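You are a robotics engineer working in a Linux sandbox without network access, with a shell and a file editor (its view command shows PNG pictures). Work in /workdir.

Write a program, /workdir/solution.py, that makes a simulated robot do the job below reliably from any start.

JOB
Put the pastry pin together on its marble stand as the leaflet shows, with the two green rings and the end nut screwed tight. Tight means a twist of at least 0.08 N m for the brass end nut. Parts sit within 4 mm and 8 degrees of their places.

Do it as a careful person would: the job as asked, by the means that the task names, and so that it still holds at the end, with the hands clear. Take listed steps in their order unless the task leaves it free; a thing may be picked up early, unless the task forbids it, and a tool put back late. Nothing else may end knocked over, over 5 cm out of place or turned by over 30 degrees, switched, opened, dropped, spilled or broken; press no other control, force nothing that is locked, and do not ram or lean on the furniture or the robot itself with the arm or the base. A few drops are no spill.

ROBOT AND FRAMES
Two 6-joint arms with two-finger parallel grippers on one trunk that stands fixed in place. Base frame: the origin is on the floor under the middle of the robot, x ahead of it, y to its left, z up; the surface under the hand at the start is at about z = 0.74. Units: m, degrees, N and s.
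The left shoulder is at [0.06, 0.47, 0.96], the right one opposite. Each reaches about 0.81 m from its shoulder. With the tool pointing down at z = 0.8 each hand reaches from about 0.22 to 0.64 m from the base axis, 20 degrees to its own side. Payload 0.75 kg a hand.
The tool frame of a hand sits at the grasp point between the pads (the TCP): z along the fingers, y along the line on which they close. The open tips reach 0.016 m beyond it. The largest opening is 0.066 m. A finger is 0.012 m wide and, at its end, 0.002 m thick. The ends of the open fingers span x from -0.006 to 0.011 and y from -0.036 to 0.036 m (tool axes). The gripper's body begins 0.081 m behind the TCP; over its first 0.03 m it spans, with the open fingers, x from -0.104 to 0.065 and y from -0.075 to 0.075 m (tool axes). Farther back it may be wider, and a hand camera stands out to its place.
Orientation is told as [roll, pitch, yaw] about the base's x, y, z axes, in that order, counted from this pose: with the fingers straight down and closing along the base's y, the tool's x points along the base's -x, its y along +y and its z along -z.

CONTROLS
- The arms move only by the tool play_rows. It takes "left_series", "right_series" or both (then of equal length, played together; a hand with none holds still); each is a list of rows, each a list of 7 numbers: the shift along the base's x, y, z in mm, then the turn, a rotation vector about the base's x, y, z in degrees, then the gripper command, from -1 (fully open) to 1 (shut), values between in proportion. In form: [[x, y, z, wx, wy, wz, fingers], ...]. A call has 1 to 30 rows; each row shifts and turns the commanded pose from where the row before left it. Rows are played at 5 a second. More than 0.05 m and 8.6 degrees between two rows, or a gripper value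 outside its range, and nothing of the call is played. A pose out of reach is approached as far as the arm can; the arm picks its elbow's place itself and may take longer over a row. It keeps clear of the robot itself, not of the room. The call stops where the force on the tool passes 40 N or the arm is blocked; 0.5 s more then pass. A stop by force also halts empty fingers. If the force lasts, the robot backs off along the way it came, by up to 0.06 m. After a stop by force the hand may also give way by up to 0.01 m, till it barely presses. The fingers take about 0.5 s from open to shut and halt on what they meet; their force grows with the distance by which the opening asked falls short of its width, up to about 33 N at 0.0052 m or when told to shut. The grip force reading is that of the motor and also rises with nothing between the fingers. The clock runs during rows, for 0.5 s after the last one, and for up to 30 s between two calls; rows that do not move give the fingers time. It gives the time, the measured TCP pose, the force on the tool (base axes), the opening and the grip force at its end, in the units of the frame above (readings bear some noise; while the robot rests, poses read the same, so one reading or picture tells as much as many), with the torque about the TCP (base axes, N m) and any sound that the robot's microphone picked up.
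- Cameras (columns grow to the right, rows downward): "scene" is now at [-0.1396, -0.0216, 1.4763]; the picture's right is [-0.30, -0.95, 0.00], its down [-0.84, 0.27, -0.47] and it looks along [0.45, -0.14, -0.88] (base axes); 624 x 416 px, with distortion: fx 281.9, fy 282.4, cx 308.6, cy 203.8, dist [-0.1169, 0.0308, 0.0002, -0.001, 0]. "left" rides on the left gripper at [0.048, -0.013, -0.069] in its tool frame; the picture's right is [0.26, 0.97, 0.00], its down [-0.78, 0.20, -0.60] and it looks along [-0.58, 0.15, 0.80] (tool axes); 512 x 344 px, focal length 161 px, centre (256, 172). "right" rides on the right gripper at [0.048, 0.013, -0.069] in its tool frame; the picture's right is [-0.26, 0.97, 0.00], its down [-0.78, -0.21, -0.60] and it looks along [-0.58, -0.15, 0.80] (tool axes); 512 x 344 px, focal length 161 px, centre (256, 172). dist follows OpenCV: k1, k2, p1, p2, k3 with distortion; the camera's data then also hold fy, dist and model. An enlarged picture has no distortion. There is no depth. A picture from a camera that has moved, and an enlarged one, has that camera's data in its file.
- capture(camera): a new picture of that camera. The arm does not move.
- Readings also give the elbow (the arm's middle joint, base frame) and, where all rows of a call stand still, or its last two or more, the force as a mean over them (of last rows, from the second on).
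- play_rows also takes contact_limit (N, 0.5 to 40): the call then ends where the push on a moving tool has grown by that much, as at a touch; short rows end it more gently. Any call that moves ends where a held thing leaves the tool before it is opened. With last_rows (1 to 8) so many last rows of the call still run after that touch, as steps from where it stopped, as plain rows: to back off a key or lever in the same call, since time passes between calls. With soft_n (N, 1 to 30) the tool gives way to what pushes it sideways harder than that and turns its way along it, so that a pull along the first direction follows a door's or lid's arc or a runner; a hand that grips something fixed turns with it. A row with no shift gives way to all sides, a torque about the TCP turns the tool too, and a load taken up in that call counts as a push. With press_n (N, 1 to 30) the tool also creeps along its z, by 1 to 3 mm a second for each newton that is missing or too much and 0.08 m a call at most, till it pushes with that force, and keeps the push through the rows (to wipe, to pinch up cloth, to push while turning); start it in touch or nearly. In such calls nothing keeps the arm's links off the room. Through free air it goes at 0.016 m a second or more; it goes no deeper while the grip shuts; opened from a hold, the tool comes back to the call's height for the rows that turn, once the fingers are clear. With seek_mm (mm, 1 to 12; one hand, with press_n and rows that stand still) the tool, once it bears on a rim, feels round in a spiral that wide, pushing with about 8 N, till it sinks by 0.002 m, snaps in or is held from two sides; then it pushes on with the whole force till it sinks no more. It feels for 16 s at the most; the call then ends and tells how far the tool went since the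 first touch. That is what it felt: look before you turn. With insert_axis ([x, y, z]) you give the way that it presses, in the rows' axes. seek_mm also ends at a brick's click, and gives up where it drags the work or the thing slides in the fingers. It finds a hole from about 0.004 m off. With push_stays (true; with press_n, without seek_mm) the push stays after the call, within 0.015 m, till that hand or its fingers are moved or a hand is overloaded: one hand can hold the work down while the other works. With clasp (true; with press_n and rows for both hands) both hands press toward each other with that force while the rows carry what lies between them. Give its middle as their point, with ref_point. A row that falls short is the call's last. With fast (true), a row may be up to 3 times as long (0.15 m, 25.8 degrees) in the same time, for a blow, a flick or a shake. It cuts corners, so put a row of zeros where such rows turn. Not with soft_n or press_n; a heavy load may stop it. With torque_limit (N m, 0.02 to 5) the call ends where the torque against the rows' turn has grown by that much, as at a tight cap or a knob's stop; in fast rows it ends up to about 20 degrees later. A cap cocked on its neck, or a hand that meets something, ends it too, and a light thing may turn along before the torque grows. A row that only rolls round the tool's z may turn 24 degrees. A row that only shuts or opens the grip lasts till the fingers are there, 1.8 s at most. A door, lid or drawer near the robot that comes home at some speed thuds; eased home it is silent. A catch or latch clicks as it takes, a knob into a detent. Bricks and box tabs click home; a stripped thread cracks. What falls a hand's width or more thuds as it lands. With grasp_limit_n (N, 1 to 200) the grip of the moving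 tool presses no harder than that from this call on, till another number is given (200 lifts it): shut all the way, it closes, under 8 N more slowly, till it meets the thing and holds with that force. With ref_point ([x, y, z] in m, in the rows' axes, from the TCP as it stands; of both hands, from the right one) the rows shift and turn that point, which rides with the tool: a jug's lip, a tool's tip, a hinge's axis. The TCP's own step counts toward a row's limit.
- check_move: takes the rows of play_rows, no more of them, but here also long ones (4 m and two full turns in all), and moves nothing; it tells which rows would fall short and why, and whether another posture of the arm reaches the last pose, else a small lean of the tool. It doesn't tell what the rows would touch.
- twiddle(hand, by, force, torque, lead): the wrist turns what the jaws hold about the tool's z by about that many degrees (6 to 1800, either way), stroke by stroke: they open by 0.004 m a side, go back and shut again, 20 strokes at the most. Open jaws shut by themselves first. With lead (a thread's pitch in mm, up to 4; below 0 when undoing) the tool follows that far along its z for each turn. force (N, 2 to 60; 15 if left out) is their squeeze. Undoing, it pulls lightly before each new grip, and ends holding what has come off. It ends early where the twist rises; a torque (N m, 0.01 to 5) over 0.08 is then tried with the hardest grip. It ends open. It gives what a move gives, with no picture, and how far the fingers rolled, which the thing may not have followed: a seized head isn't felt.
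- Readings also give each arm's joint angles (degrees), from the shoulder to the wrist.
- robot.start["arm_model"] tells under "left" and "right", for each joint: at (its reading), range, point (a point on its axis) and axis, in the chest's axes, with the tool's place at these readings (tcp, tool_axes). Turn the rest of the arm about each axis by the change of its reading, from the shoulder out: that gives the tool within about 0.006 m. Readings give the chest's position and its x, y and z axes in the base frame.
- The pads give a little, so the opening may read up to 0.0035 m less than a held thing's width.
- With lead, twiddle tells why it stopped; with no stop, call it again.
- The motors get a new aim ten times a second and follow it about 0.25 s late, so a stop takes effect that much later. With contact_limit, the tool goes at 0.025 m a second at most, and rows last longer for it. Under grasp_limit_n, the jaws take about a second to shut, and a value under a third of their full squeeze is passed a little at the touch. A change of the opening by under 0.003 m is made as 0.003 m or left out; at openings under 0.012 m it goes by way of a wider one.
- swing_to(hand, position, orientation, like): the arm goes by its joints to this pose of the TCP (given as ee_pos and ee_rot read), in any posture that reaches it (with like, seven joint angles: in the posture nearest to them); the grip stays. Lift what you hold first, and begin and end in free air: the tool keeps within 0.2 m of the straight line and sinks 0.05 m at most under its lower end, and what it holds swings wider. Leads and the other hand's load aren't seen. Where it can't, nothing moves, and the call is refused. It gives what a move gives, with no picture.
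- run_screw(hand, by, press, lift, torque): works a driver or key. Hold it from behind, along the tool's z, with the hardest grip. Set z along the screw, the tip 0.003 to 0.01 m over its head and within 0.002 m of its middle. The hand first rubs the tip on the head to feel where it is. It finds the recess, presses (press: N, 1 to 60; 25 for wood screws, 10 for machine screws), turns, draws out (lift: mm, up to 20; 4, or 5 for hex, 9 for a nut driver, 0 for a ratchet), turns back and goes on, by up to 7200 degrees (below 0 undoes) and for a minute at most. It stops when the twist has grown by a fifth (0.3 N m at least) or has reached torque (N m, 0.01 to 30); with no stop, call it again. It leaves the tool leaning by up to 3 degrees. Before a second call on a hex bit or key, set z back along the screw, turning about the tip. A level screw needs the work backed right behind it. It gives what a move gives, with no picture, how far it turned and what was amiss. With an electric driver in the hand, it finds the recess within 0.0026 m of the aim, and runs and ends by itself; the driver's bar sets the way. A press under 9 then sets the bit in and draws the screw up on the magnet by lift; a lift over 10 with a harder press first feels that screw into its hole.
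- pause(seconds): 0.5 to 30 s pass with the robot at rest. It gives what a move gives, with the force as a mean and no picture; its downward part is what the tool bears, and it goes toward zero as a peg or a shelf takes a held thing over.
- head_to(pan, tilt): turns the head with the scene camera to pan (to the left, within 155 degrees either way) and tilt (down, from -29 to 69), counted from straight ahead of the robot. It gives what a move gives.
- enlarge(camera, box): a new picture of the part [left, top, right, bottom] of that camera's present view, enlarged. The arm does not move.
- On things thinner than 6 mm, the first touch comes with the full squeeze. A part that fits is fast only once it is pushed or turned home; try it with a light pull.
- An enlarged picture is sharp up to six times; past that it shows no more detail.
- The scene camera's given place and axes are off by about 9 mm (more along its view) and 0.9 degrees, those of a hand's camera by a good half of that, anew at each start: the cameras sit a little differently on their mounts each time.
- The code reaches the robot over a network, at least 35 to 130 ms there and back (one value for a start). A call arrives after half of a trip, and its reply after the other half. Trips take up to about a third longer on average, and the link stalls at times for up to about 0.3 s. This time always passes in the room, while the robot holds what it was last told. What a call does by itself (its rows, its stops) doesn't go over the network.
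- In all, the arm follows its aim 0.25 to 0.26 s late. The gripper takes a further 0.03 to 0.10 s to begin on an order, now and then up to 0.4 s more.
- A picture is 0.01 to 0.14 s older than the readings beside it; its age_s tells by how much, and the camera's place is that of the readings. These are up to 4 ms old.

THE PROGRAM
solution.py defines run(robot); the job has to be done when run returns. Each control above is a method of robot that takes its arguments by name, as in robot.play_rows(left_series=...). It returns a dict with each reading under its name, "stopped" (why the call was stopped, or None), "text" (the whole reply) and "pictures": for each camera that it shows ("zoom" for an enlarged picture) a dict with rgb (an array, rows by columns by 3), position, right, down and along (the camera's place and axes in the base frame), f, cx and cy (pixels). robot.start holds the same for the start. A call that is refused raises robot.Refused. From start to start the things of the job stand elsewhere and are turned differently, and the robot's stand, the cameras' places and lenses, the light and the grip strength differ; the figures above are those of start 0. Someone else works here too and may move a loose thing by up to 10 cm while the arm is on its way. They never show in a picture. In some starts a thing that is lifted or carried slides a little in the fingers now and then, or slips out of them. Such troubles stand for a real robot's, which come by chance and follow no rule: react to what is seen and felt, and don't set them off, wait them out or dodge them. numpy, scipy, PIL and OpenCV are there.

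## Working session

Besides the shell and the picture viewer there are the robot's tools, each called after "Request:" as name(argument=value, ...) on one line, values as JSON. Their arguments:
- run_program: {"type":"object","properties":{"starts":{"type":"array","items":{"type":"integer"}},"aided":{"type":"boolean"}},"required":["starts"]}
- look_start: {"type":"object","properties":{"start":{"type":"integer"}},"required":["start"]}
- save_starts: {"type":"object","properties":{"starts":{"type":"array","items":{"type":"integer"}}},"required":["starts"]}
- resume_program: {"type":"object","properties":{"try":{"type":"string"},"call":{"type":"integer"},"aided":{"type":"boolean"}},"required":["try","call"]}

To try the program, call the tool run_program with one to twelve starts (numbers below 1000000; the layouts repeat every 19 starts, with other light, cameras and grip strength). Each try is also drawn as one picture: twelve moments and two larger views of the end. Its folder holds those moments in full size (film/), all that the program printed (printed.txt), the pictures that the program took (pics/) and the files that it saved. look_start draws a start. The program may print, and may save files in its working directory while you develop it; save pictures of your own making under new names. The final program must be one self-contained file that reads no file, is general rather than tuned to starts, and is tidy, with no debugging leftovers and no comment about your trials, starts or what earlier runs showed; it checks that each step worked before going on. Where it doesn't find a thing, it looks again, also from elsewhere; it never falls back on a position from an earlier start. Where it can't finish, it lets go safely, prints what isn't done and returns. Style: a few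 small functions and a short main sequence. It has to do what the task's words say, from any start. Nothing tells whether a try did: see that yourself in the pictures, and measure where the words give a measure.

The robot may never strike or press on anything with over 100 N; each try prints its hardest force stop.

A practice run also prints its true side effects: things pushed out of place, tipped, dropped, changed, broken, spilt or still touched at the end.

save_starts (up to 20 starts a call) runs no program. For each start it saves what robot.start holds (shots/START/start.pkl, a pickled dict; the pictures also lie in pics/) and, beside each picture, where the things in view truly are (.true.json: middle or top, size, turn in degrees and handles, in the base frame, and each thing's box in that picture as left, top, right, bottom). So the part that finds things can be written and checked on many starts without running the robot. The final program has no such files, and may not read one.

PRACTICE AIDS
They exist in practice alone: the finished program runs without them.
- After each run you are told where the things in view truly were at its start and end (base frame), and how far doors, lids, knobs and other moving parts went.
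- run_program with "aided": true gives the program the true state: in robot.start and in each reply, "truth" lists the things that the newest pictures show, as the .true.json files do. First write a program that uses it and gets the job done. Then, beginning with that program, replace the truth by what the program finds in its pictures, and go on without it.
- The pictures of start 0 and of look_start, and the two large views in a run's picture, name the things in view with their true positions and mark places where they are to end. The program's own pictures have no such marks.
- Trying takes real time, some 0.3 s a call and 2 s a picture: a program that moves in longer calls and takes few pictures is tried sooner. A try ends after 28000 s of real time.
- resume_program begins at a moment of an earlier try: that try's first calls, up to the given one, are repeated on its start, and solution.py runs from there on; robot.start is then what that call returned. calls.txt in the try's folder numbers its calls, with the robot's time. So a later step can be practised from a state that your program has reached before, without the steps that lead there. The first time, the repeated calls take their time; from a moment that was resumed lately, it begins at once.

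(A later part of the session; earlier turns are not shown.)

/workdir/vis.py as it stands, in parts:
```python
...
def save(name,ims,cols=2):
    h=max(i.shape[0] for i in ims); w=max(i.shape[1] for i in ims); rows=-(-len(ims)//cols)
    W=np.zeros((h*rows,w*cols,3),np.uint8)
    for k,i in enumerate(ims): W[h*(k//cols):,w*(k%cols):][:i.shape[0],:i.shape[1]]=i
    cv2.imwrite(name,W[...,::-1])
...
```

Request:
run_program(starts=[1000,1001,1002,1003,1004,1005,1006,1007,1008,1009,1010,1011])

```text
start 1000: the program ran to its end; ended at 1058 s after 487 calls; force stops 0; side effects: none; picture: runs/056_start1000/film.png
truly, at the start (base frame, m): marble pin stand middle [0.468, -0.023, 0.762], turned -88.0 degrees; pin barrel middle [0.371, 0.082, 0.781], turned -177.0 degrees; green gauge ring middle [0.471, -0.153, 0.744], turned 129.0 degrees; green gauge ring middle [0.371, -0.23, 0.744], turned -34.0 degrees; handled axle middle [0.305, 0.028, 0.766], turned 89.0 degrees; loose pin handle middle [0.41, 0.237, 0.775], turned 77.0 degrees; brass end nut middle [0.453, 0.106, 0.749], turned -120.0 degrees; notched rest middle [0.343, 0.03, 0.754], turned -87.0 degrees; orange gauge ring middle [0.475, -0.245, 0.744], turned -90.0 degrees; orange gauge ring middle [0.475, 0.215, 0.744], turned -90.0 degrees; tamarind ball middle [0.39, 0.317, 0.755], turned -97.0 degrees; pastry pin leaflet middle [0.67, -0.046, 0.873], turned -88.0 degrees; coconut tart middle [0.475, 0.317, 0.751], turned -90.0 degrees; coconut tart middle [0.39, 0.393, 0.751], turned -97.0 degrees; pink coconut square middle [0.56, 0.317, 0.754], turned -83.0 degrees; coconut drop middle [0.475, 0.393, 0.754], turned -90.0 degrees
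truly, at the end (base frame, m): marble pin stand middle [0.468, -0.023, 0.762], turned -88.0 degrees; pin barrel middle [0.468, -0.025, 0.79], turned 2.0 degrees; green gauge ring middle [0.471, -0.11, 0.789], turned -178.0 degrees; green gauge ring middle [0.466, 0.059, 0.789], turned -178.0 degrees; handled axle middle [0.468, -0.021, 0.789], turned 2.0 degrees; loose pin handle middle [0.464, 0.1, 0.788], turned 2.0 degrees; brass end nut middle [0.463, 0.144, 0.789], turned 2.0 degrees; short divider middle [0.302, 0.575, 0.759], turned -90.0 degrees; short divider middle [0.331, 0.575, 0.759], turned -90.0 degrees; short divider middle [0.36, 0.575, 0.759], turned -90.0 degrees; long divider middle [0.389, 0.575, 0.759], turned -90.0 degrees; coconut tart middle [0.39, 0.393, 0.751], turned -97.0 degrees; divider rack middle [0.36, 0.575, 0.747], turned -90.0 degrees; long divider middle [0.418, 0.575, 0.759], turned -90.0 degrees; tamarind ball middle [0.39, 0.317, 0.755], turned -97.0 degrees; coconut drop middle [0.475, 0.393, 0.754], turned -90.0 degrees
The pin is together; the nut took a twist of 0.22 N m.

start 1001: the program ran to its end; ended at 1122 s after 553 calls; force stops 0; side effects: none; picture: runs/056_start1001/film.png
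truly, at the start (base frame, m): marble pin stand middle [0.568, -0.005, 0.762], turned 99.0 degrees; pin barrel middle [0.466, 0.035, 0.781], turned -179.0 degrees; green gauge ring middle [0.542, 0.11, 0.744], turned 89.0 degrees; green gauge ring middle [0.486, -0.217, 0.744], turned -167.0 degrees; handled axle middle [0.399, -0.016, 0.766], turned 87.0 degrees; loose pin handle middle [0.452, 0.235, 0.775], turned -152.0 degrees; brass end nut middle [0.362, 0.231, 0.749], turned 49.0 degrees; notched rest middle [0.437, -0.016, 0.754], turned -89.0 degrees; orange gauge ring middle [0.575, -0.195, 0.744], turned -90.0 degrees; tamarind ball middle [0.49, 0.367, 0.755], turned -97.0 degrees; orange gauge ring middle [0.575, 0.265, 0.744], turned -90.0 degrees; pastry pin leaflet middle [0.747, -0.032, 0.873], turned -94.0 degrees
truly, at the end (base frame, m): marble pin stand middle [0.568, -0.005, 0.762], turned 99.0 degrees; pin barrel middle [0.568, -0.004, 0.79], turned -171.0 degrees; green gauge ring middle [0.555, 0.079, 0.789], turned 9.0 degrees; green gauge ring middle [0.581, -0.088, 0.789], turned -171.0 degrees; handled axle middle [0.567, 0.0, 0.789], turned 9.0 degrees; loose pin handle middle [0.549, 0.119, 0.788], turned -171.0 degrees; brass end nut middle [0.542, 0.163, 0.789], turned 9.0 degrees; short divider middle [0.402, 0.625, 0.759], turned -90.0 degrees; coconut tart middle [0.49, 0.443, 0.751], turned -97.0 degrees; short divider middle [0.431, 0.625, 0.759], turned -90.0 degrees; tamarind ball middle [0.49, 0.367, 0.755], turned -97.0 degrees; short divider middle [0.46, 0.625, 0.759], turned -90.0 degrees; divider rack middle [0.46, 0.625, 0.747], turned -90.0 degrees; long divider middle [0.489, 0.625, 0.759], turned -90.0 degrees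; long divider middle [0.518, 0.625, 0.759], turned -90.0 degrees; coconut drop middle [0.575, 0.443, 0.754], turned -90.0 degrees
The pin is together; the nut took a twist of 0.30 N m.

start 1002: the program ran to its end; ended at 1224 s after 599 calls; force stops 0; side effects: none; picture: runs/056_start1002/film.png
truly, at the start (base frame, m): marble pin stand middle [0.466, 0.027, 0.762], turned -84.0 degrees; pin barrel middle [0.362, 0.078, 0.781], turned -177.0 degrees; green gauge ring middle [0.409, -0.093, 0.744], turned -85.0 degrees; green gauge ring middle [0.35, -0.197, 0.744], turned 74.0 degrees; handled axle middle [0.296, 0.026, 0.766], turned 88.0 degrees; loose pin handle middle [0.305, 0.294, 0.775], turned -99.0 degrees; brass end nut middle [0.427, 0.156, 0.749], turned 10.0 degrees; orange gauge ring middle [0.475, -0.195, 0.744], turned -90.0 degrees; orange gauge ring middle [0.475, 0.265, 0.744], turned -90.0 degrees; notched rest middle [0.334, 0.027, 0.754], turned -88.0 degrees; tamarind ball middle [0.39, 0.367, 0.755], turned -97.0 degrees; coconut tart middle [0.475, 0.367, 0.751], turned -90.0 degrees; coconut tart middle [0.39, 0.443, 0.751], turned -97.0 degrees; pink coconut square middle [0.56, 0.367, 0.754], turned -83.0 degrees; coconut drop middle [0.475, 0.443, 0.754], turned -90.0 degrees; pastry pin leaflet middle [0.665, 0.051, 0.873], turned -81.0 degrees
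truly, at the end (base frame, m): marble pin stand middle [0.466, 0.028, 0.762], turned -84.0 degrees; pin barrel middle [0.467, 0.026, 0.79], turned 6.0 degrees; green gauge ring middle [0.475, -0.058, 0.789], turned -174.0 degrees; green gauge ring middle [0.458, 0.11, 0.789], turned 6.0 degrees; handled axle middle [0.466, 0.03, 0.789], turned -174.0 degrees; loose pin handle middle [0.454, 0.151, 0.788], turned 6.0 degrees; brass end nut middle [0.45, 0.195, 0.789], turned 6.0 degrees; coconut tart middle [0.39, 0.443, 0.751], turned -97.0 degrees; tamarind ball middle [0.39, 0.367, 0.755], turned -97.0 degrees; short divider middle [0.302, 0.625, 0.759], turned -90.0 degrees; short divider middle [0.331, 0.625, 0.759], turned -90.0 degrees; short divider middle [0.36, 0.625, 0.759], turned -90.0 degrees; coconut drop middle [0.475, 0.443, 0.754], turned -90.0 degrees; long divider middle [0.389, 0.625, 0.759], turned -90.0 degrees; divider rack middle [0.36, 0.625, 0.747], turned -90.0 degrees; long divider middle [0.418, 0.625, 0.759], turned -90.0 degrees
While trying to move the end nut aside: the end nut is not where it was.
While trying to move the end nut aside: the left arm was stopped: stopped in row 7 (left hand): the held thing left the tool; the commanded pose is now the measured one.
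While trying to fit the loose handle: the loose handle is not seen in line with its seat.
The pin is together; the nut took a twist of 0.16 N m.

start 1003: the program ran to its end; ended at 1136 s after 552 calls; force stops 0; side effects: none; picture: runs/056_start1003/film.png
truly, at the start (base frame, m): marble pin stand middle [0.511, 0.069, 0.762], turned -88.0 degrees; pin barrel middle [0.426, 0.111, 0.781], turned -179.0 degrees; green gauge ring middle [0.46, -0.1, 0.744], turned -82.0 degrees; green gauge ring middle [0.351, -0.168, 0.744], turned 116.0 degrees; handled axle middle [0.359, 0.06, 0.766], turned 87.0 degrees; loose pin handle middle [0.456, 0.267, 0.775], turned 141.0 degrees; brass end nut middle [0.37, 0.279, 0.749], turned -41.0 degrees; notched rest middle [0.397, 0.061, 0.754], turned -89.0 degrees; orange gauge ring middle [0.525, -0.195, 0.744], turned -90.0 degrees; tamarind ball middle [0.44, 0.367, 0.755], turned -97.0 degrees; orange gauge ring middle [0.525, 0.265, 0.744], turned -90.0 degrees
truly, at the end (base frame, m): marble pin stand middle [0.512, 0.069, 0.762], turned -86.0 degrees; pin barrel middle [0.512, 0.07, 0.79], turned 4.0 degrees; green gauge ring middle [0.517, -0.015, 0.789], turned -176.0 degrees; green gauge ring middle [0.507, 0.154, 0.789], turned 4.0 degrees; handled axle middle [0.512, 0.075, 0.789], turned -176.0 degrees; loose pin handle middle [0.504, 0.196, 0.788], turned 4.0 degrees; brass end nut middle [0.5, 0.24, 0.789], turned -176.0 degrees; coconut tart middle [0.44, 0.443, 0.751], turned -97.0 degrees; short divider middle [0.352, 0.625, 0.759], turned -90.0 degrees; short divider middle [0.381, 0.625, 0.759], turned -90.0 degrees; tamarind ball middle [0.44, 0.367, 0.755],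 turned -97.0 degrees; short divider middle [0.41, 0.625, 0.759], turned -90.0 degrees; long divider middle [0.439, 0.625, 0.759], turned -90.0 degrees; divider rack middle [0.41, 0.625, 0.747], turned -90.0 degrees; long divider middle [0.468, 0.625, 0.759], turned -90.0 degrees; coconut drop middle [0.525, 0.443, 0.754], turned -90.0 degrees
The pin is together; the nut took a twist of 0.14 N m.

start 1004: the program ran to its end; ended at 1240 s after 520 calls; force stops 0; side effects: none; picture: runs/056_start1004/film.png
truly, at the start (base frame, m): marble pin stand middle [0.51, 0.004, 0.762], turned -92.0 degrees; pin barrel middle [0.422, -0.028, 0.781], turned -179.0 degrees; green gauge ring middle [0.526, -0.207, 0.744], turned -86.0 degrees; green gauge ring middle [0.359, -0.321, 0.744], turned -109.0 degrees; handled axle middle [0.355, -0.079, 0.766], turned 87.0 degrees; loose pin handle middle [0.449, 0.202, 0.775], turned -141.0 degrees; brass end nut middle [0.389, 0.168, 0.749], turned -24.0 degrees; orange gauge ring middle [0.525, -0.295, 0.744], turned -90.0 degrees; pastry pin leaflet middle [0.679, -0.075, 0.873], turned -90.0 degrees; notched rest middle [0.393, -0.079, 0.754], turned -89.0 degrees; tamarind ball middle [0.44, 0.267, 0.755], turned -97.0 degrees; orange gauge ring middle [0.525, 0.165, 0.744], turned -90.0 degrees; coconut tart middle [0.44, 0.343, 0.751], turned -97.0 degrees; coconut tart middle [0.525, 0.267, 0.751], turned -90.0 degrees
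truly, at the end (base frame, m): marble pin stand middle [0.511, 0.004, 0.762], turned -92.0 degrees; pin barrel middle [0.511, 0.004, 0.79], turned -2.0 degrees; green gauge ring middle [0.508, -0.08, 0.789], turned 178.0 degrees; green gauge ring middle [0.513, 0.089, 0.789], turned -2.0 degrees; handled axle middle [0.51, -0.03, 0.789], turned -1.0 degrees; loose pin handle middle [0.514, 0.129, 0.788], turned 179.0 degrees; brass end nut middle [0.536, 0.17, 0.753], turned 149.0 degrees; short divider middle [0.352, 0.525, 0.759], turned -90.0 degrees; short divider middle [0.381, 0.525, 0.759], turned -90.0 degrees; short divider middle [0.41, 0.525, 0.759], turned -90.0 degrees; long divider middle [0.439, 0.525, 0.759], turned -90.0 degrees; divider rack middle [0.41, 0.525, 0.747], turned -90.0 degrees; long divider middle [0.468, 0.525, 0.759], turned -90.0 degrees; coconut tart middle [0.44, 0.343, 0.751], turned -97.0 degrees; tamarind ball middle [0.44, 0.267, 0.755], turned -97.0 degrees; coconut drop middle [0.525, 0.343, 0.754], turned -90.0 degrees
While trying to screw the nut tight: the right hand has not got the axle.
While trying to screw the nut tight: the axle is not where it was.
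While trying to screw the nut tight: the end nut is not found.
While trying to screw the nut tight: the end nut is not found.
While trying to screw the nut tight: the end nut is not found.
While trying to screw the nut tight: the end nut is not found.
While trying to screw the nut tight: the end nut is not found.
While trying to screw the nut tight: the end nut is not found.
While trying to screw the nut tight: the end nut is not found.
While trying to screw the nut tight: the end nut is not found.
While trying to screw the nut tight: the end nut is not found.
While trying to screw the nut tight: the right hand cannot reach the axle.
Not done: screw the nut tight, and the steps after it.

start 1005: the program ran to its end; ended at 1096 s after 547 calls; force stops 0; side effects: none; picture: runs/056_start1005/film.png
truly, at the start (base frame, m): marble pin stand middle [0.519, 0.092, 0.762], turned -95.0 degrees; pin barrel middle [0.416, 0.021, 0.781], turned -179.0 degrees; green gauge ring middle [0.523, -0.095, 0.744], turned -128.0 degrees; green gauge ring middle [0.438, -0.27, 0.744], turned -138.0 degrees; handled axle middle [0.349, -0.03, 0.766], turned 87.0 degrees; loose pin handle middle [0.381, 0.221, 0.775], turned -34.0 degrees; brass end nut middle [0.46, 0.223, 0.749], turned -48.0 degrees; notched rest middle [0.387, -0.03, 0.754], turned -89.0 degrees; tamarind ball middle [0.44, 0.317, 0.755], turned -97.0 degrees; orange gauge ring middle [0.525, 0.215, 0.744], turned -90.0 degrees; orange gauge ring middle [0.525, -0.245, 0.744], turned -90.0 degrees; coconut tart middle [0.525, 0.317, 0.751], turned -90.0 degrees; coconut tart middle [0.44, 0.393, 0.751], turned -97.0 degrees; pastry pin leaflet middle [0.696, -0.011, 0.873],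 turned -86.0 degrees; coconut drop middle [0.525, 0.393, 0.754], turned -90.0 degrees; pink coconut square middle [0.61, 0.317, 0.754], turned -83.0 degrees
truly, at the end (base frame, m): marble pin stand middle [0.52, 0.092, 0.762], turned -96.0 degrees; pin barrel middle [0.52, 0.092, 0.79], turned -6.0 degrees; green gauge ring middle [0.511, 0.007, 0.789], turned 174.0 degrees; green gauge ring middle [0.529, 0.176, 0.789], turned 174.0 degrees; handled axle middle [0.521, 0.096, 0.789], turned 174.0 degrees; loose pin handle middle [0.533, 0.216, 0.788], turned -6.0 degrees; brass end nut middle [0.537, 0.26, 0.789], turned -6.0 degrees; short divider middle [0.352, 0.575, 0.759], turned -90.0 degrees; short divider middle [0.381, 0.575, 0.759], turned -90.0 degrees; short divider middle [0.41, 0.575, 0.759], turned -90.0 degrees; coconut tart middle [0.44, 0.393, 0.751], turned -97.0 degrees; long divider middle [0.439, 0.575, 0.759], turned -90.0 degrees; divider rack middle [0.41, 0.575, 0.747], turned -90.0 degrees; long divider middle [0.468, 0.575, 0.759], turned -90.0 degrees; tamarind ball middle [0.44, 0.317, 0.755], turned -97.0 degrees; coconut drop middle [0.525, 0.393, 0.754], turned -90.0 degrees
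While trying to fit the left ring: the green ring is not where it was.
The pin is together; the nut took a twist of 0.20 N m.

start 1006: the program ran to its end; ended at 1079 s after 526 calls; force stops 0; side effects: none; picture: runs/056_start1006/film.png
truly, at the start (base frame, m): marble pin stand middle [0.478, -0.02, 0.762], turned -90.0 degrees; pin barrel middle [0.386, 0.054, 0.781], turned -175.0 degrees; green gauge ring middle [0.404, -0.159, 0.744], turned -73.0 degrees; green gauge ring middle [0.382, -0.263, 0.744], turned -18.0 degrees; handled axle middle [0.322, -0.001, 0.766], turned 91.0 degrees; loose pin handle middle [0.387, 0.252, 0.775], turned 41.0 degrees; brass end nut middle [0.299, 0.225, 0.749], turned -38.0 degrees; notched rest middle [0.36, 0.002, 0.754], turned -85.0 degrees; orange gauge ring middle [0.475, 0.215, 0.744], turned -90.0 degrees; tamarind ball middle [0.39, 0.317, 0.755], turned -97.0 degrees; coconut tart middle [0.475, 0.317, 0.751], turned -90.0 degrees; orange gauge ring middle [0.475, -0.245, 0.744], turned -90.0 degrees; coconut tart middle [0.39, 0.393, 0.751], turned -97.0 degrees; pink coconut square middle [0.56, 0.317, 0.754], turned -83.0 degrees; coconut drop middle [0.475, 0.393, 0.754], turned -90.0 degrees; pastry pin leaflet middle [0.653, -0.052, 0.873], turned -97.0 degrees
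truly, at the end (base frame, m): marble pin stand middle [0.477, -0.021, 0.762], turned -91.0 degrees; pin barrel middle [0.477, -0.021, 0.79], turned -1.0 degrees; green gauge ring middle [0.476, -0.106, 0.789], turned 179.0 degrees; green gauge ring middle [0.479, 0.064, 0.789], turned -1.0 degrees; handled axle middle [0.477, -0.016, 0.789], turned -1.0 degrees; loose pin handle middle [0.479, 0.105, 0.788], turned 179.0 degrees; brass end nut middle [0.48, 0.149, 0.789], turned 179.0 degrees; short divider middle [0.302, 0.575, 0.759], turned -90.0 degrees; short divider middle [0.331, 0.575, 0.759], turned -90.0 degrees; short divider middle [0.36, 0.575, 0.759], turned -90.0 degrees; coconut tart middle [0.39, 0.393, 0.751], turned -97.0 degrees; long divider middle [0.389, 0.575, 0.759], turned -90.0 degrees; divider rack middle [0.36, 0.575, 0.747], turned -90.0 degrees; long divider middle [0.418, 0.575, 0.759], turned -90.0 degrees; tamarind ball middle [0.39, 0.317, 0.755], turned -97.0 degrees; coconut drop middle [0.475, 0.393, 0.754], turned -90.0 degrees
The pin is together; the nut took a twist of 0.17 N m.

start 1007: the program ran to its end; ended at 947 s after 441 calls; force stops 0; side effects: none; picture: runs/056_start1007/film.png
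truly, at the start (base frame, m): marble pin stand middle [0.475, -0.059, 0.762], turned -92.0 degrees; pin barrel middle [0.396, 0.02, 0.781], turned 179.0 degrees; green gauge ring middle [0.411, -0.173, 0.744], turned -97.0 degrees; green gauge ring middle [0.318, -0.255, 0.744], turned 119.0 degrees; handled axle middle [0.327, -0.029, 0.766], turned 85.0 degrees; loose pin handle middle [0.383, 0.217, 0.775], turned -93.0 degrees; brass end nut middle [0.322, 0.279, 0.749], turned 49.0 degrees; orange gauge ring middle [0.475, 0.215, 0.744], turned -90.0 degrees; notched rest middle [0.365, -0.03, 0.754], turned -91.0 degrees; tamarind ball middle [0.39, 0.317, 0.755], turned -97.0 degrees; coconut tart middle [0.475, 0.317, 0.751], turned -90.0 degrees; pastry pin leaflet middle [0.654, 0.035, 0.873], turned -97.0 degrees; pink coconut square middle [0.56, 0.317, 0.754], turned -83.0 degrees; coconut tart middle [0.39, 0.393, 0.751], turned -97.0 degrees; coconut drop middle [0.475, 0.393, 0.754], turned -90.0 degrees; orange gauge ring middle [0.475, -0.245, 0.744], turned -90.0 degrees
truly, at the end (base frame, m): marble pin stand middle [0.474, -0.06, 0.762], turned -92.0 degrees; pin barrel middle [0.474, -0.061, 0.79], turned -177.0 degrees; green gauge ring middle [0.471, -0.147, 0.789], turned 178.0 degrees; green gauge ring middle [0.477, 0.024, 0.789], turned 178.0 degrees; handled axle middle [0.474, -0.057, 0.789], turned -2.0 degrees; loose pin handle middle [0.479, 0.064, 0.788], turned -2.0 degrees; brass end nut middle [0.48, 0.108, 0.789], turned -2.0 degrees; short divider middle [0.302, 0.575, 0.759], turned -90.0 degrees; short divider middle [0.331, 0.575, 0.759], turned -90.0 degrees; short divider middle [0.36, 0.575, 0.759], turned -90.0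 degrees; coconut tart middle [0.39, 0.393, 0.751], turned -97.0 degrees; long divider middle [0.389, 0.575, 0.759], turned -90.0 degrees; divider rack middle [0.36, 0.575, 0.747], turned -90.0 degrees; long divider middle [0.418, 0.575, 0.759], turned -90.0 degrees; tamarind ball middle [0.39, 0.317, 0.755], turned -97.0 degrees; coconut drop middle [0.475, 0.393, 0.754], turned -90.0 degrees
The pin is together; the nut took a twist of 0.27 N m.

start 1008: the program ran to its end; ended at 968 s after 445 calls; force stops 0; side effects: none; picture: runs/056_start1008/film.png
truly, at the start (base frame, m): marble pin stand middle [0.528, -0.07, 0.762], turned -90.0 degrees; pin barrel middle [0.431, -0.032, 0.781], turned 175.0 degrees; green gauge ring middle [0.463, -0.206, 0.744], turned -82.0 degrees; green gauge ring middle [0.376, -0.294, 0.744], turned 175.0 degrees; handled axle middle [0.359, -0.076, 0.766], turned 81.0 degrees; loose pin handle middle [0.38, 0.157, 0.775], turned -22.0 degrees; brass end nut middle [0.441, 0.168, 0.749], turned 117.0 degrees; notched rest middle [0.397, -0.079, 0.754], turned -95.0 degrees; orange gauge ring middle [0.525, -0.295, 0.744], turned -90.0 degrees; pastry pin leaflet middle [0.692, -0.101, 0.873], turned -89.0 degrees; tamarind ball middle [0.44, 0.267, 0.755], turned -97.0 degrees; orange gauge ring middle [0.525, 0.165, 0.744], turned -90.0 degrees; coconut tart middle [0.44, 0.343, 0.751], turned -97.0 degrees; coconut tart middle [0.525, 0.267, 0.751], turned -90.0 degrees
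truly, at the end (base frame, m): marble pin stand middle [0.529, -0.07, 0.762], turned -90.0 degrees; pin barrel middle [0.529, -0.07, 0.79], turned 0.0 degrees; green gauge ring middle [0.529, -0.154, 0.789], turned 0.0 degrees; green gauge ring middle [0.528, 0.015, 0.789], turned 0.0 degrees; handled axle middle [0.529, -0.065, 0.789], turned 0.0 degrees; loose pin handle middle [0.529, 0.056, 0.788], turned -180.0 degrees; brass end nut middle [0.529, 0.1, 0.789], turned 0.0 degrees; short divider middle [0.352, 0.525, 0.759], turned -90.0 degrees; short divider middle [0.381, 0.525, 0.759], turned -90.0 degrees; short divider middle [0.41, 0.525, 0.759], turned -90.0 degrees; long divider middle [0.439, 0.525, 0.759], turned -90.0 degrees; divider rack middle [0.41, 0.525, 0.747], turned -90.0 degrees; long divider middle [0.468, 0.525, 0.759], turned -90.0 degrees; coconut tart middle [0.44, 0.343, 0.751], turned -97.0 degrees; tamarind ball middle [0.44, 0.267, 0.755], turned -97.0 degrees; coconut drop middle [0.525, 0.343, 0.754], turned -90.0 degrees
The pin is together; the nut took a twist of 0.20 N m.

start 1009: the program ran to its end; ended at 1284 s after 633 calls; force stops 0; side effects: none; picture: runs/056_start1009/film.png
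truly, at the start (base frame, m): marble pin stand middle [0.457, -0.104, 0.762], turned -94.0 degrees; pin barrel middle [0.375, -0.084, 0.781], turned 179.0 degrees; green gauge ring middle [0.46, -0.235, 0.744], turned 11.0 degrees; green gauge ring middle [0.309, -0.351, 0.744], turned 93.0 degrees; handled axle middle [0.305, -0.132, 0.766], turned 84.0 degrees; loose pin handle middle [0.385, 0.137, 0.775], turned 126.0 degrees; brass end nut middle [0.467, 0.003, 0.749], turned -133.0 degrees; orange gauge ring middle [0.475, 0.115, 0.744], turned -90.0 degrees; tamarind ball middle [0.39, 0.217, 0.755], turned -97.0 degrees; notched rest middle [0.343, -0.133, 0.754], turned -92.0 degrees; coconut tart middle [0.475, 0.217, 0.751], turned -90.0 degrees; coconut tart middle [0.39, 0.293, 0.751], turned -97.0 degrees; orange gauge ring middle [0.475, -0.345, 0.744], turned -90.0 degrees; pink coconut square middle [0.56, 0.217, 0.754], turned -83.0 degrees; pastry pin leaflet middle [0.623, -0.112, 0.873], turned -90.0 degrees; coconut drop middle [0.475, 0.293, 0.754], turned -90.0 degrees
truly, at the end (base frame, m): marble pin stand middle [0.458, -0.104, 0.762], turned -93.0 degrees; pin barrel middle [0.458, -0.104, 0.79], turned -3.0 degrees; green gauge ring middle [0.453, -0.189, 0.789], turned 176.0 degrees; green gauge ring middle [0.463, -0.02, 0.789], turned -3.0 degrees; handled axle middle [0.458, -0.1, 0.789], turned 177.0 degrees; loose pin handle middle [0.465, 0.021, 0.788], turned -3.0 degrees; brass end nut middle [0.468, 0.065, 0.789], turned 177.0 degrees; short divider middle [0.302, 0.475, 0.759], turned -90.0 degrees; short divider middle [0.331, 0.475, 0.759], turned -90.0 degrees; short divider middle [0.36, 0.475, 0.759], turned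 -90.0 degrees; long divider middle [0.389, 0.475, 0.759], turned -90.0 degrees; divider rack middle [0.36, 0.475, 0.747], turned -90.0 degrees; long divider middle [0.418, 0.475, 0.759], turned -90.0 degrees; coconut tart middle [0.39, 0.293, 0.751], turned -97.0 degrees; pink coconut square middle [0.39, 0.657, 0.754], turned -97.0 degrees; orange gauge ring middle [0.475, -0.345, 0.744], turned -90.0 degrees
While trying to fit the right ring: the green ring is not seen in line with its seat.
While trying to fit the right ring: the green ring is not seen in line with its seat.
While trying to fit the right ring: the green ring is not where it was.
The pin is together; the nut took a twist of 0.17 N m.

start 1010: the program ran to its end; ended at 1227 s after 602 calls; force stops 0; side effects: none; picture: runs/056_start1010/film.png
truly, at the start (base frame, m): marble pin stand middle [0.518, -0.02, 0.762], turned -82.0 degrees; pin barrel middle [0.412, -0.05, 0.781], turned -174.0 degrees; green gauge ring middle [0.495, -0.184, 0.744], turned -103.0 degrees; green gauge ring middle [0.413, -0.327, 0.744], turned -175.0 degrees; handled axle middle [0.35, -0.107, 0.766], turned 92.0 degrees; loose pin handle middle [0.411, 0.181, 0.775], turned 99.0 degrees; brass end nut middle [0.394, 0.128, 0.749], turned -16.0 degrees; notched rest middle [0.387, -0.103, 0.754], turned -84.0 degrees; orange gauge ring middle [0.525, -0.295, 0.744], turned -90.0 degrees; tamarind ball middle [0.44, 0.267, 0.755], turned -97.0 degrees; orange gauge ring middle [0.525, 0.165, 0.744], turned -90.0 degrees; coconut tart middle [0.525, 0.267, 0.751], turned -90.0 degrees; coconut tart middle [0.44, 0.343, 0.751], turned -97.0 degrees; pastry pin leaflet middle [0.72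, -0.055, 0.873], turned -101.0 degrees; coconut drop middle [0.525, 0.343, 0.754], turned -90.0 degrees; pink coconut square middle [0.61, 0.267, 0.754], turned -83.0 degrees
truly, at the end (base frame, m): marble pin stand middle [0.518, -0.02, 0.762], turned -82.0 degrees; pin barrel middle [0.518, -0.021, 0.79], turned 8.0 degrees; green gauge ring middle [0.506, 0.062, 0.789], turned -172.0 degrees; green gauge ring middle [0.531, -0.105, 0.789], turned -172.0 degrees; handled axle middle [0.518, -0.016, 0.789], turned -172.0 degrees; loose pin handle middle [0.5, 0.103, 0.788], turned 8.0 degrees; brass end nut middle [0.493, 0.147, 0.789], turned -172.0 degrees; short divider middle [0.352, 0.525, 0.759], turned -90.0 degrees; short divider middle [0.381, 0.525, 0.759], turned -90.0 degrees; short divider middle [0.41, 0.525, 0.759], turned -90.0 degrees; long divider middle [0.439, 0.525, 0.759], turned -90.0 degrees; divider rack middle [0.41, 0.525, 0.747], turned -90.0 degrees; long divider middle [0.468, 0.525, 0.759], turned -90.0 degrees; coconut tart middle [0.44, 0.343, 0.751], turned -97.0 degrees; tamarind ball middle [0.44, 0.267, 0.755], turned -97.0 degrees; coconut drop middle [0.525, 0.343, 0.754], turned -90.0 degrees
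While trying to fit the left ring: the green ring is not where it was.
While trying to fit the loose handle: the loose handle is not seen in line with its seat.
The pin is together; the nut took a twist of 0.26 N m.

start 1011: the program ran to its end; ended at 1261 s after 622 calls; force stops 0; side effects: none; picture: runs/056_start1011/film.png
truly, at the start (base frame, m): marble pin stand middle [0.528, -0.12, 0.762], turned -90.0 degrees; pin barrel middle [0.445, -0.04, 0.781], turned -179.0 degrees; green gauge ring middle [0.519, -0.259, 0.744], turned -95.0 degrees; green gauge ring middle [0.423, -0.333, 0.744], turned 150.0 degrees; handled axle middle [0.378, -0.092, 0.766], turned 87.0 degrees; loose pin handle middle [0.361, 0.119, 0.775], turned -73.0 degrees; brass end nut middle [0.384, 0.19, 0.749], turned 117.0 degrees; orange gauge ring middle [0.525, -0.345, 0.744], turned -90.0 degrees; notched rest middle [0.416, -0.091, 0.754], turned -89.0 degrees; tamarind ball middle [0.44, 0.217, 0.755], turned -97.0 degrees; orange gauge ring middle [0.525, 0.115, 0.744], turned -90.0 degrees; coconut tart middle [0.44, 0.293, 0.751], turned -97.0 degrees; coconut tart middle [0.525, 0.217, 0.751], turned -90.0 degrees; pastry pin leaflet middle [0.684, -0.068, 0.873], turned -91.0 degrees
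truly, at the end (base frame, m): marble pin stand middle [0.529, -0.12, 0.762], turned -90.0 degrees; pin barrel middle [0.529, -0.119, 0.79], turned 0.0 degrees; green gauge ring middle [0.529, -0.204, 0.789], turned 0.0 degrees; green gauge ring middle [0.53, -0.034, 0.789], turned -1.0 degrees; handled axle middle [0.53, -0.115, 0.789], turned 0.0 degrees; loose pin handle middle [0.531, 0.006, 0.788], turned -1.0 degrees; brass end nut middle [0.531, 0.05, 0.789], turned 180.0 degrees; short divider middle [0.352, 0.475, 0.759], turned -90.0 degrees; short divider middle [0.381, 0.475, 0.759], turned -90.0 degrees; short divider middle [0.41, 0.475, 0.759], turned -90.0 degrees; long divider middle [0.439, 0.475, 0.759], turned -90.0 degrees; divider rack middle [0.41, 0.475, 0.747], turned -90.0 degrees; long divider middle [0.468, 0.475, 0.759], turned -90.0 degrees; coconut tart middle [0.44, 0.293, 0.751], turned -97.0 degrees; pink coconut square middle [0.44, 0.657, 0.754], turned -97.0 degrees; orange gauge ring middle [0.525, -0.345, 0.744], turned -90.0 degrees
While trying to fit the loose handle: the loose handle is not seen in line with its seat.
While trying to screw the nut tight: the end nut has not gone onto its seat.
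The pin is together; the nut took a twist of 0.27 N m.
```

```bash
cd /workdir; cp solution.py final_v1.py; ls runs/056_start1004 | head; ls runs/056_start1004/pics | wc -l; cat runs/056_start1004/calls.txt | cut -c1-150 | sed -n '300,420p' | awk '{print}' | cut -c1-110 | head -130
```

```text
calls.txt
film
film.png
pics
printed.txt
solution.py
316
300 590.8 s enlarge
301 591.0 s enlarge
302 591.5 s enlarge
303 593.4 s play_rows
304 599.3 s play_rows
305 599.4 s enlarge
306 601.5 s play_rows
307 602.7 s play_rows
308 602.9 s enlarge
309 605.1 s play_rows
310 606.4 s play_rows
311 607.6 s play_rows
312 609.1 s play_rows
313 610.0 s play_rows
314 610.9 s play_rows
315 612.3 s play_rows
316 617.0 s play_rows
317 619.8 s play_rows
318 621.3 s play_rows
319 622.3 s play_rows
320 623.8 s play_rows
321 629.8 s play_rows
322 630.0 s enlarge
323 632.0 s play_rows
324 632.1 s enlarge
325 634.1 s play_rows
326 635.3 s play_rows
327 636.6 s play_rows
328 637.8 s play_rows
329 639.1 s play_rows
330 640.3 s play_rows
331 641.6 s play_rows
332 642.8 s play_rows
333 644.2 s play_rows
334 646.6 s play_rows
335 653.3 s play_rows
336 655.1 s play_rows
337 655.3 s enlarge
338 657.4 s play_rows
339 657.5 s enlarge
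340 659.9 s play_rows
341 661.1 s play_rows
342 662.4 s play_rows
343 662.5 s enlarge
344 664.3 s play_rows
345 665.1 s play_rows
346 666.3 s play_rows
347 670.6 s play_rows
348 672.0 s play_rows
349 676.3 s play_rows
350 677.8 s play_rows
351 682.0 s play_rows
352 683.4 s play_rows
353 687.7 s play_rows
354 689.1 s play_rows
355 693.4 s play_rows
356 694.8 s play_rows
357 699.1 s play_rows
358 700.5 s play_rows
359 704.8 s play_rows
360 706.0 s play_rows
361 710.2 s play_rows
362 711.7 s play_rows
363 715.9 s play_rows
364 717.4 s play_rows
365 721.6 s play_rows
366 723.1 s play_rows
367 727.3 s play_rows
368 728.8 s play_rows
369 733.0 s play_rows
370 735.3 s play_rows
371 735.5 s enlarge
372 740.1 s play_rows
373 742.3 s play_rows
374 744.4 s play_rows
375 746.4 s play_rows
376 747.3 s play_rows
377 748.7 s play_rows
378 753.0 s play_rows
379 754.4 s play_rows
380 758.7 s play_rows
381 760.3 s play_rows
382 761.2 s play_rows
383 762.6 s play_rows
384 766.9 s play_rows
385 768.3 s play_rows
386 772.5 s play_rows
387 774.2 s play_rows
388 776.0 s play_rows
389 776.9 s play_rows
390 778.3 s play_rows
391 782.6 s play_rows
392 784.0 s play_rows
393 788.3 s play_rows
394 789.7 s play_rows
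395 794.0 s play_rows
396 795.4 s play_rows
397 799.7 s play_rows
398 801.1 s play_rows
399 805.4 s play_rows
400 806.8 s play_rows
401 811.1 s play_rows
402 812.5 s play_rows
403 816.8 s play_rows
404 818.2 s play_rows
405 822.5 s play_rows
406 824.1 s play_rows
407 828.3 s play_rows
408 829.8 s play_rows
409 834.0 s play_rows
410 835.5 s play_rows
411 839.7 s play_rows
412 841.2 s play_rows
413 845.4 s play_rows
414 846.9 s play_rows
415 851.1 s play_rows
416 852.5 s play_rows
417 856.8 s play_rows
418 858.2 s play_rows
419 862.5 s play_rows
420 864.0 s play_rows
```

```bash
cd /workdir && python3 - <<'E'
from PIL import Image
im=Image.open('runs/056_start1004/film.png'); im.thumbnail((1300,1300)); im.save('v/a.png')
E
ls runs/056_start1004/pics | grep png | tail -75 | tr '\n' ' '
```

```text
344_zoom.png 347_zoom.png 350_zoom.png 365_zoom.png 367_zoom.png 381_zoom.png 383_zoom.png 387_zoom.png 417_zoom.png 473_scene.png 488_zoom.png 489_zoom.png 490_zoom.png 494_zoom.png 495_zoom.png 497_scene.png 502_zoom.png 503_zoom.png 504_zoom.png 505_zoom.png 506_zoom.png 509_scene.png 510_zoom.png 511_zoom.png 512_zoom.png 513_zoom.png 514_zoom.png 516_zoom.png 517_zoom.png 519_scene.png 520_zoom.png 521_zoom.png 522_zoom.png 523_zoom.png 524_zoom.png 526_scene.png 527_zoom.png 528_zoom.png 529_zoom.png 530_zoom.png 531_zoom.png 533_scene.png 534_zoom.png 535_zoom.png 536_zoom.png 537_zoom.png 538_zoom.png 540_scene.png 541_zoom.png 542_zoom.png 543_zoom.png 544_zoom.png 545_zoom.png 547_scene.png 548_zoom.png 549_zoom.png 550_zoom.png 551_zoom.png 552_zoom.png 554_scene.png 555_zoom.png 556_zoom.png 557_zoom.png 558_zoom.png 559_zoom.png 561_scene.png 562_zoom.png 563_zoom.png 564_zoom.png 565_zoom.png 566_zoom.png 568_scene.png 569_zoom.png 570_zoom.png 571_zoom.png 
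```

View /workdir/v/a.png

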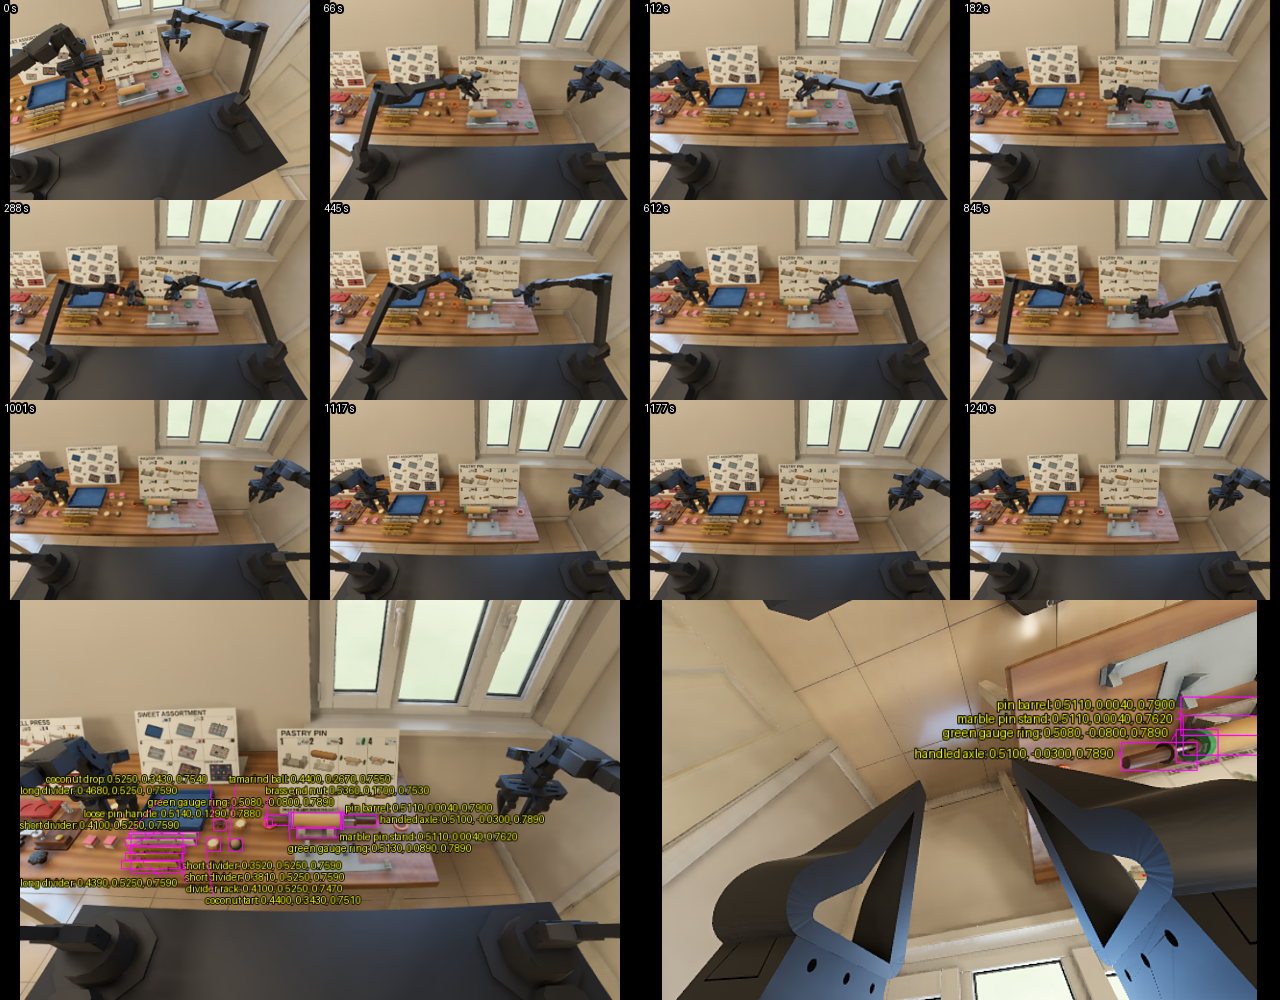

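```bash
cd /workdir && P=runs/056_start1004/pics; python3 tile.py v/b.png 3 $P/383_zoom.png $P/387_zoom.png $P/417_zoom.png $P/488_zoom.png $P/490_zoom.png $P/494_zoom.png $P/495_zoom.png $P/502_zoom.png $P/505_zoom.png; python3 - <<'E'
from PIL import Image
im=Image.open('v/b.png'); print(im.size); im.thumbnail((1500,1500)); im.save('v/b.png')
E
sed -n '420,475p' runs/056_start1004/calls.txt | tr '\n' ';'; cat src/dbg.py | head -140
```

```text
(1872, 1242)
420 864.0 s play_rows;421 868.2 s play_rows;422 869.6 s play_rows;423 870.8 s head_to;424 871.0 s capture;425 871.8 s play_rows;426 872.7 s play_rows;427 873.5 s play_rows;428 875.0 s play_rows;429 875.8 s play_rows;430 877.2 s play_rows;431 879.3 s play_rows;432 886.0 s play_rows;433 887.1 s play_rows;434 888.0 s swing_to;435 890.0 s play_rows;436 896.7 s play_rows;437 899.8 s play_rows;438 900.6 s swing_to;439 900.8 s enlarge;440 900.9 s enlarge;441 901.5 s enlarge;442 924.4 s play_rows;443 930.7 s play_rows;444 930.9 s enlarge;445 931.2 s enlarge;446 950.5 s head_to;447 950.6 s capture;448 951.5 s play_rows;449 953.5 s play_rows;450 959.6 s play_rows;451 960.5 s swing_to;452 960.6 s enlarge;453 960.8 s enlarge;454 981.8 s enlarge;455 988.5 s enlarge;456 994.4 s enlarge;457 1001.3 s head_to;458 1001.4 s capture;459 1001.5 s enlarge;460 1001.6 s enlarge;461 1023.1 s enlarge;462 1041.6 s enlarge;463 1060.0 s enlarge;464 1066.9 s enlarge;465 1072.8 s enlarge;466 1079.4 s head_to;467 1079.6 s capture;468 1079.7 s enlarge;469 1079.9 s enlarge;470 1098.8 s enlarge;471 1105.7 s enlarge;472 1111.2 s enlarge;473 1117.2 s head_to;474 1117.3 s capture;475 1117.5 s enlarge;
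import pickle,time as _time,traceback,sys,io
_fit=fit; _n=[0]; QUIET=[False]; LOG=open('log.txt','w'); CALLS=[0]; RAW=open('raw.txt','w'); T0=_time.time()
def lying4(x,y,h,a): return shift(x,y)@lying(h,a)
def log(*a): print(f'[{CALLS[0]}]',*a,file=LOG,flush=True)
def fit(view,things,free,guess=None,**k):
    before={o:o.pose for o in free}; on={o:o.on.pose for o in free if getattr(o,'on',None)}
    q,c=_fit(view,things,free,guess,**k)
    if not QUIET[0]:
        if getattr(view,'number',None) is None: _n[0]+=1; view.number=_n[0]; view.drawn=[]
        view.drawn+=[t for t in things if t not in view.drawn]
        cv2.imwrite(f'f{view.number:03d}.jpg',draw(view,view.drawn)[...,::-1])
        log(f'f{view.number:03d}',view.camera.name,round(float(q),2),*[f'{o.name[-6:]}{np.round(gap(inv(on[o])@before[o],inv(o.on.pose)@o.pose) if o in on else gap(before[o],o.pose),1)}' for o in free])
    return q,c
_search=Bench.search
def search(self,view,thing,*a,**k):
    QUIET[0]=True; r=_search(self,view,thing,*a,**k); QUIET[0]=False; log('search',view.camera.name,thing.name,r,thing.pose[:3,3],thing.pose[:3,2]); return r
Bench.search=search
_settle=Arm.settle
def settle(self,*a,**k):
    MISS.clear(); r=_settle(self,*a,**k); log('settle',self.name,*MISS); return r
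MISS=[]; _line=Arm.line
def line(self,target,*a,**k):
    _line(self,target,*a,**k); g=gap(self.pose,target); MISS.append(f'{g[:3].round(1)}{norm(g[3:]):.1f}')
Arm.line=line
Arm.settle=settle
_setf=Arm.set_fingers
def set_fingers(self,o,**k):
    _setf(self,o,**k)
    if not o: log('fingers',self.name,o,'->',round(self.opening,1),self.reply[self.name+'_grasp_force'])
Arm.set_fingers=set_fingers
_ti=Trouble.__init__
def _tinit(s,*a): log('TROUBLE',*a,'@',' < '.join(f.name for f in traceback.extract_stack()[-2:-8:-1])); Exception.__init__(s,*a)
Trouble.__init__=_tinit
_at=Course.at
def at(s,*a,**k):
    if not getattr(s,'told',0): s.told=1; log('COURSE',s.arm.name,s.goal.name,'cost',round(s.cost,1),'spin',s.spin,'pen',s.grip.penalty)
    return _at(s,*a,**k)
Course.at=at
_turn=Crank.turn
def cturn(s,*a,**k):
    _turn(s,*a,**k); log('twist',s.angle,round(s.bench.torques[-1]-np.median(s.bench.torques),2))
Crank.turn=cturn
_share=share
def share(view,thing,mask):
    r=_share(view,thing,mask)
    if not QUIET[0]: log('share',round(float(r),2))
    return r
_adv=advance
def advance(arm,part,seat,out,**k):
    a=offset(part,seat); p=arm.pose; _adv(arm,part,seat,out,**k); log('ADVANCE',part.name,a.round(1),out,'moved',gap(p,arm.pose)[:3].round(1))
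_cs=shortfall
def shortfall(bench,part,seat):
    try: return _cs(bench,part,seat)
    finally: log('SEATED',part.name,offset(part,seat).round(1))
class Proxy:
    def __init__(s,r): s._r=r; s.start=r.start; s.Refused=r.Refused
    def __getattr__(s,n):
        def f(**k):
            try: r=getattr(s._r,n)(**k)
            except s.Refused as e: log('REFUSED',n,e); raise
            CALLS[0]+=1
            print(CALLS[0],n,str({a:(len(b),b[:2]) if 'series' in a else b for a,b in k.items()}),'\n   ',r['text'].replace('\n',' | '),file=RAW,flush=True)
            if r.get('stopped'): log('STOPPED',r['stopped'])
            odd=[l for l in r['text'].split('\n') if any(w in l for w in('heard','sound','slid','slip','microph'))]
            if odd: log('SOUND',odd)
            if 'truth' in r and n=='enlarge' and k['camera']=='scene':
                for t in r['truth']: TRUTH[t['name']+str(t['centre'][1]>0 if 'orange' in t['name'] else '')]=t
                LAST[:]=r['truth']
            return r
        return f
TRUTH={}; LAST=[]
def truth(bench):
    r=bench.robot.capture(camera='scene')
    if 'truth' in r:
        st=[t for t in r['truth'] if 'stand' in t['name']]
        if not st: return log('TRUE no stand')
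        y=st[0]['yaw']%180; S=lying4(*np.array(st[0]['centre'][:2])*1000,AXIS_HEIGHT,y)
        log('TRUE',st[0]['centre'],y,*[f"| {n} {np.round(carry(inv(S),np.array(t['centre'])*1000))} t{t['tilt']}" for n in ('barrel','green','axle','loose','brass') for t in r['truth'] if n in t['name']])
def load_error(bench,tag=''):
    st=[t for t in LAST if 'stand' in t['name']]
    if not st: return
    S=lying4(*np.array(st[0]['centre'][:2])*1000,AXIS_HEIGHT,st[0]['yaw']%180)
    g=sorted([np.array(t['centre'])*1000 for t in LAST if 'green' in t['name'] and abs(t['centre'][2]-0.79)<0.003],key=lambda c:c[1])
    if len(g)==2 and 160<norm(g[1]-g[0])<175: S=lying4(*np.array(st[0]['centre'][:2])*1000,AXIS_HEIGHT,np.degrees(np.arctan2(*(g[1]-g[0])[1::-1])))
    for arm in bench.arms:
        if arm.load:
            p=arm.load; key={'axle':'axle','green ring':'green','loose handle':'loose','end nut':'brass','barrel':'barrel'}[p.name]
            z=p.shape.outer[[0,-1],0].mean(); M=inv(bench.cradle.pose)@p.pose; mine=carry(M,np.array([0,0,z]))
            c=[(carry(inv(S),np.array(t['centre'])*1000),t) for t in LAST if key in t['name']]
            if c:
                true,t=min(c,key=lambda e:norm(e[0]-mine)); zw=p.pose[:3,2]
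                log('ERR',tag,p.name,(true-mine).round(1),'tilt',t['tilt'],round(np.degrees(np.arccos(zw[2])),1))
_insp=Bench.inspect
def inspect(s,*a):
    r=_insp(s,*a); load_error(s); return r
Bench.inspect=inspect
class _P(pickle.Pickler):
    def persistent_id(s,o):
        if isinstance(o,Proxy): return 'robot'
        if isinstance(o,type) and o.__name__ in('Bench','Arm','Thing','Lathe','Solid','Grip','Course'): return 'c'+o.__name__
        for k in('STAND','LEAFLET','BARREL','RING','HANDLE','AXLE','NUT'):
            if o is globals()[k]: return 'c'+k
def checkpoint(bench):
    with open(f'c{CALLS[0]}.pkl','wb') as f:
        pickle.dump((CALLS[0],bench.robot.start),f); _P(f).dump(bench)
def restore(robot,path):
    class U(pickle.Unpickler):
        def persistent_load(s,p): return robot if p=='robot' else globals()[p[1:]]
    with open('/workdir/runs/'+path+'.pkl','rb') as f:
        CALLS[0],robot.start=pickle.load(f); b=U(f).load()
    for a in b.arms: a.pair=b.arms
    return b
_next=next_step
def next_step(bench):
    step=_next(bench); S=bench.cradle.pose
    log('HEAD',*[f"| {t.name} {np.round(carry(inv(S),t.pose[:3,3]),1)}" for t in bench.mounted()]); truth(bench); checkpoint(bench)
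    log('STEP',step and step[0],f'real {_time.time()-T0:.0f}s'); return step
_fb=find_bore
def find_bore(bench,course):
    _fb(bench,course); log('BORE',offset(bench.axle,course.goal).round(1))
_hd=hold_down
def hold_down(bench,arm):
    _hd(bench,arm); log('PRESS',arm.name,MISS[-1],arm.reply[arm.name+'_ft_force'])
_drag=Arm.drag
def drag(s,way,*a,**k):
    p=s.pose; _drag(s,way,*a,**k); log('DRAG',s.name,way.round(1),gap(p,s.pose)[:3].round(1))
Arm.drag=drag
_run=run; RESUME=None
def run(robot):
    global Bench
    robot=Proxy(robot)
    if RESUME:
        b=restore(robot,RESUME); Bench.__new__=lambda *a: b; Bench.__init__=lambda *a: None
    _run(robot)
```

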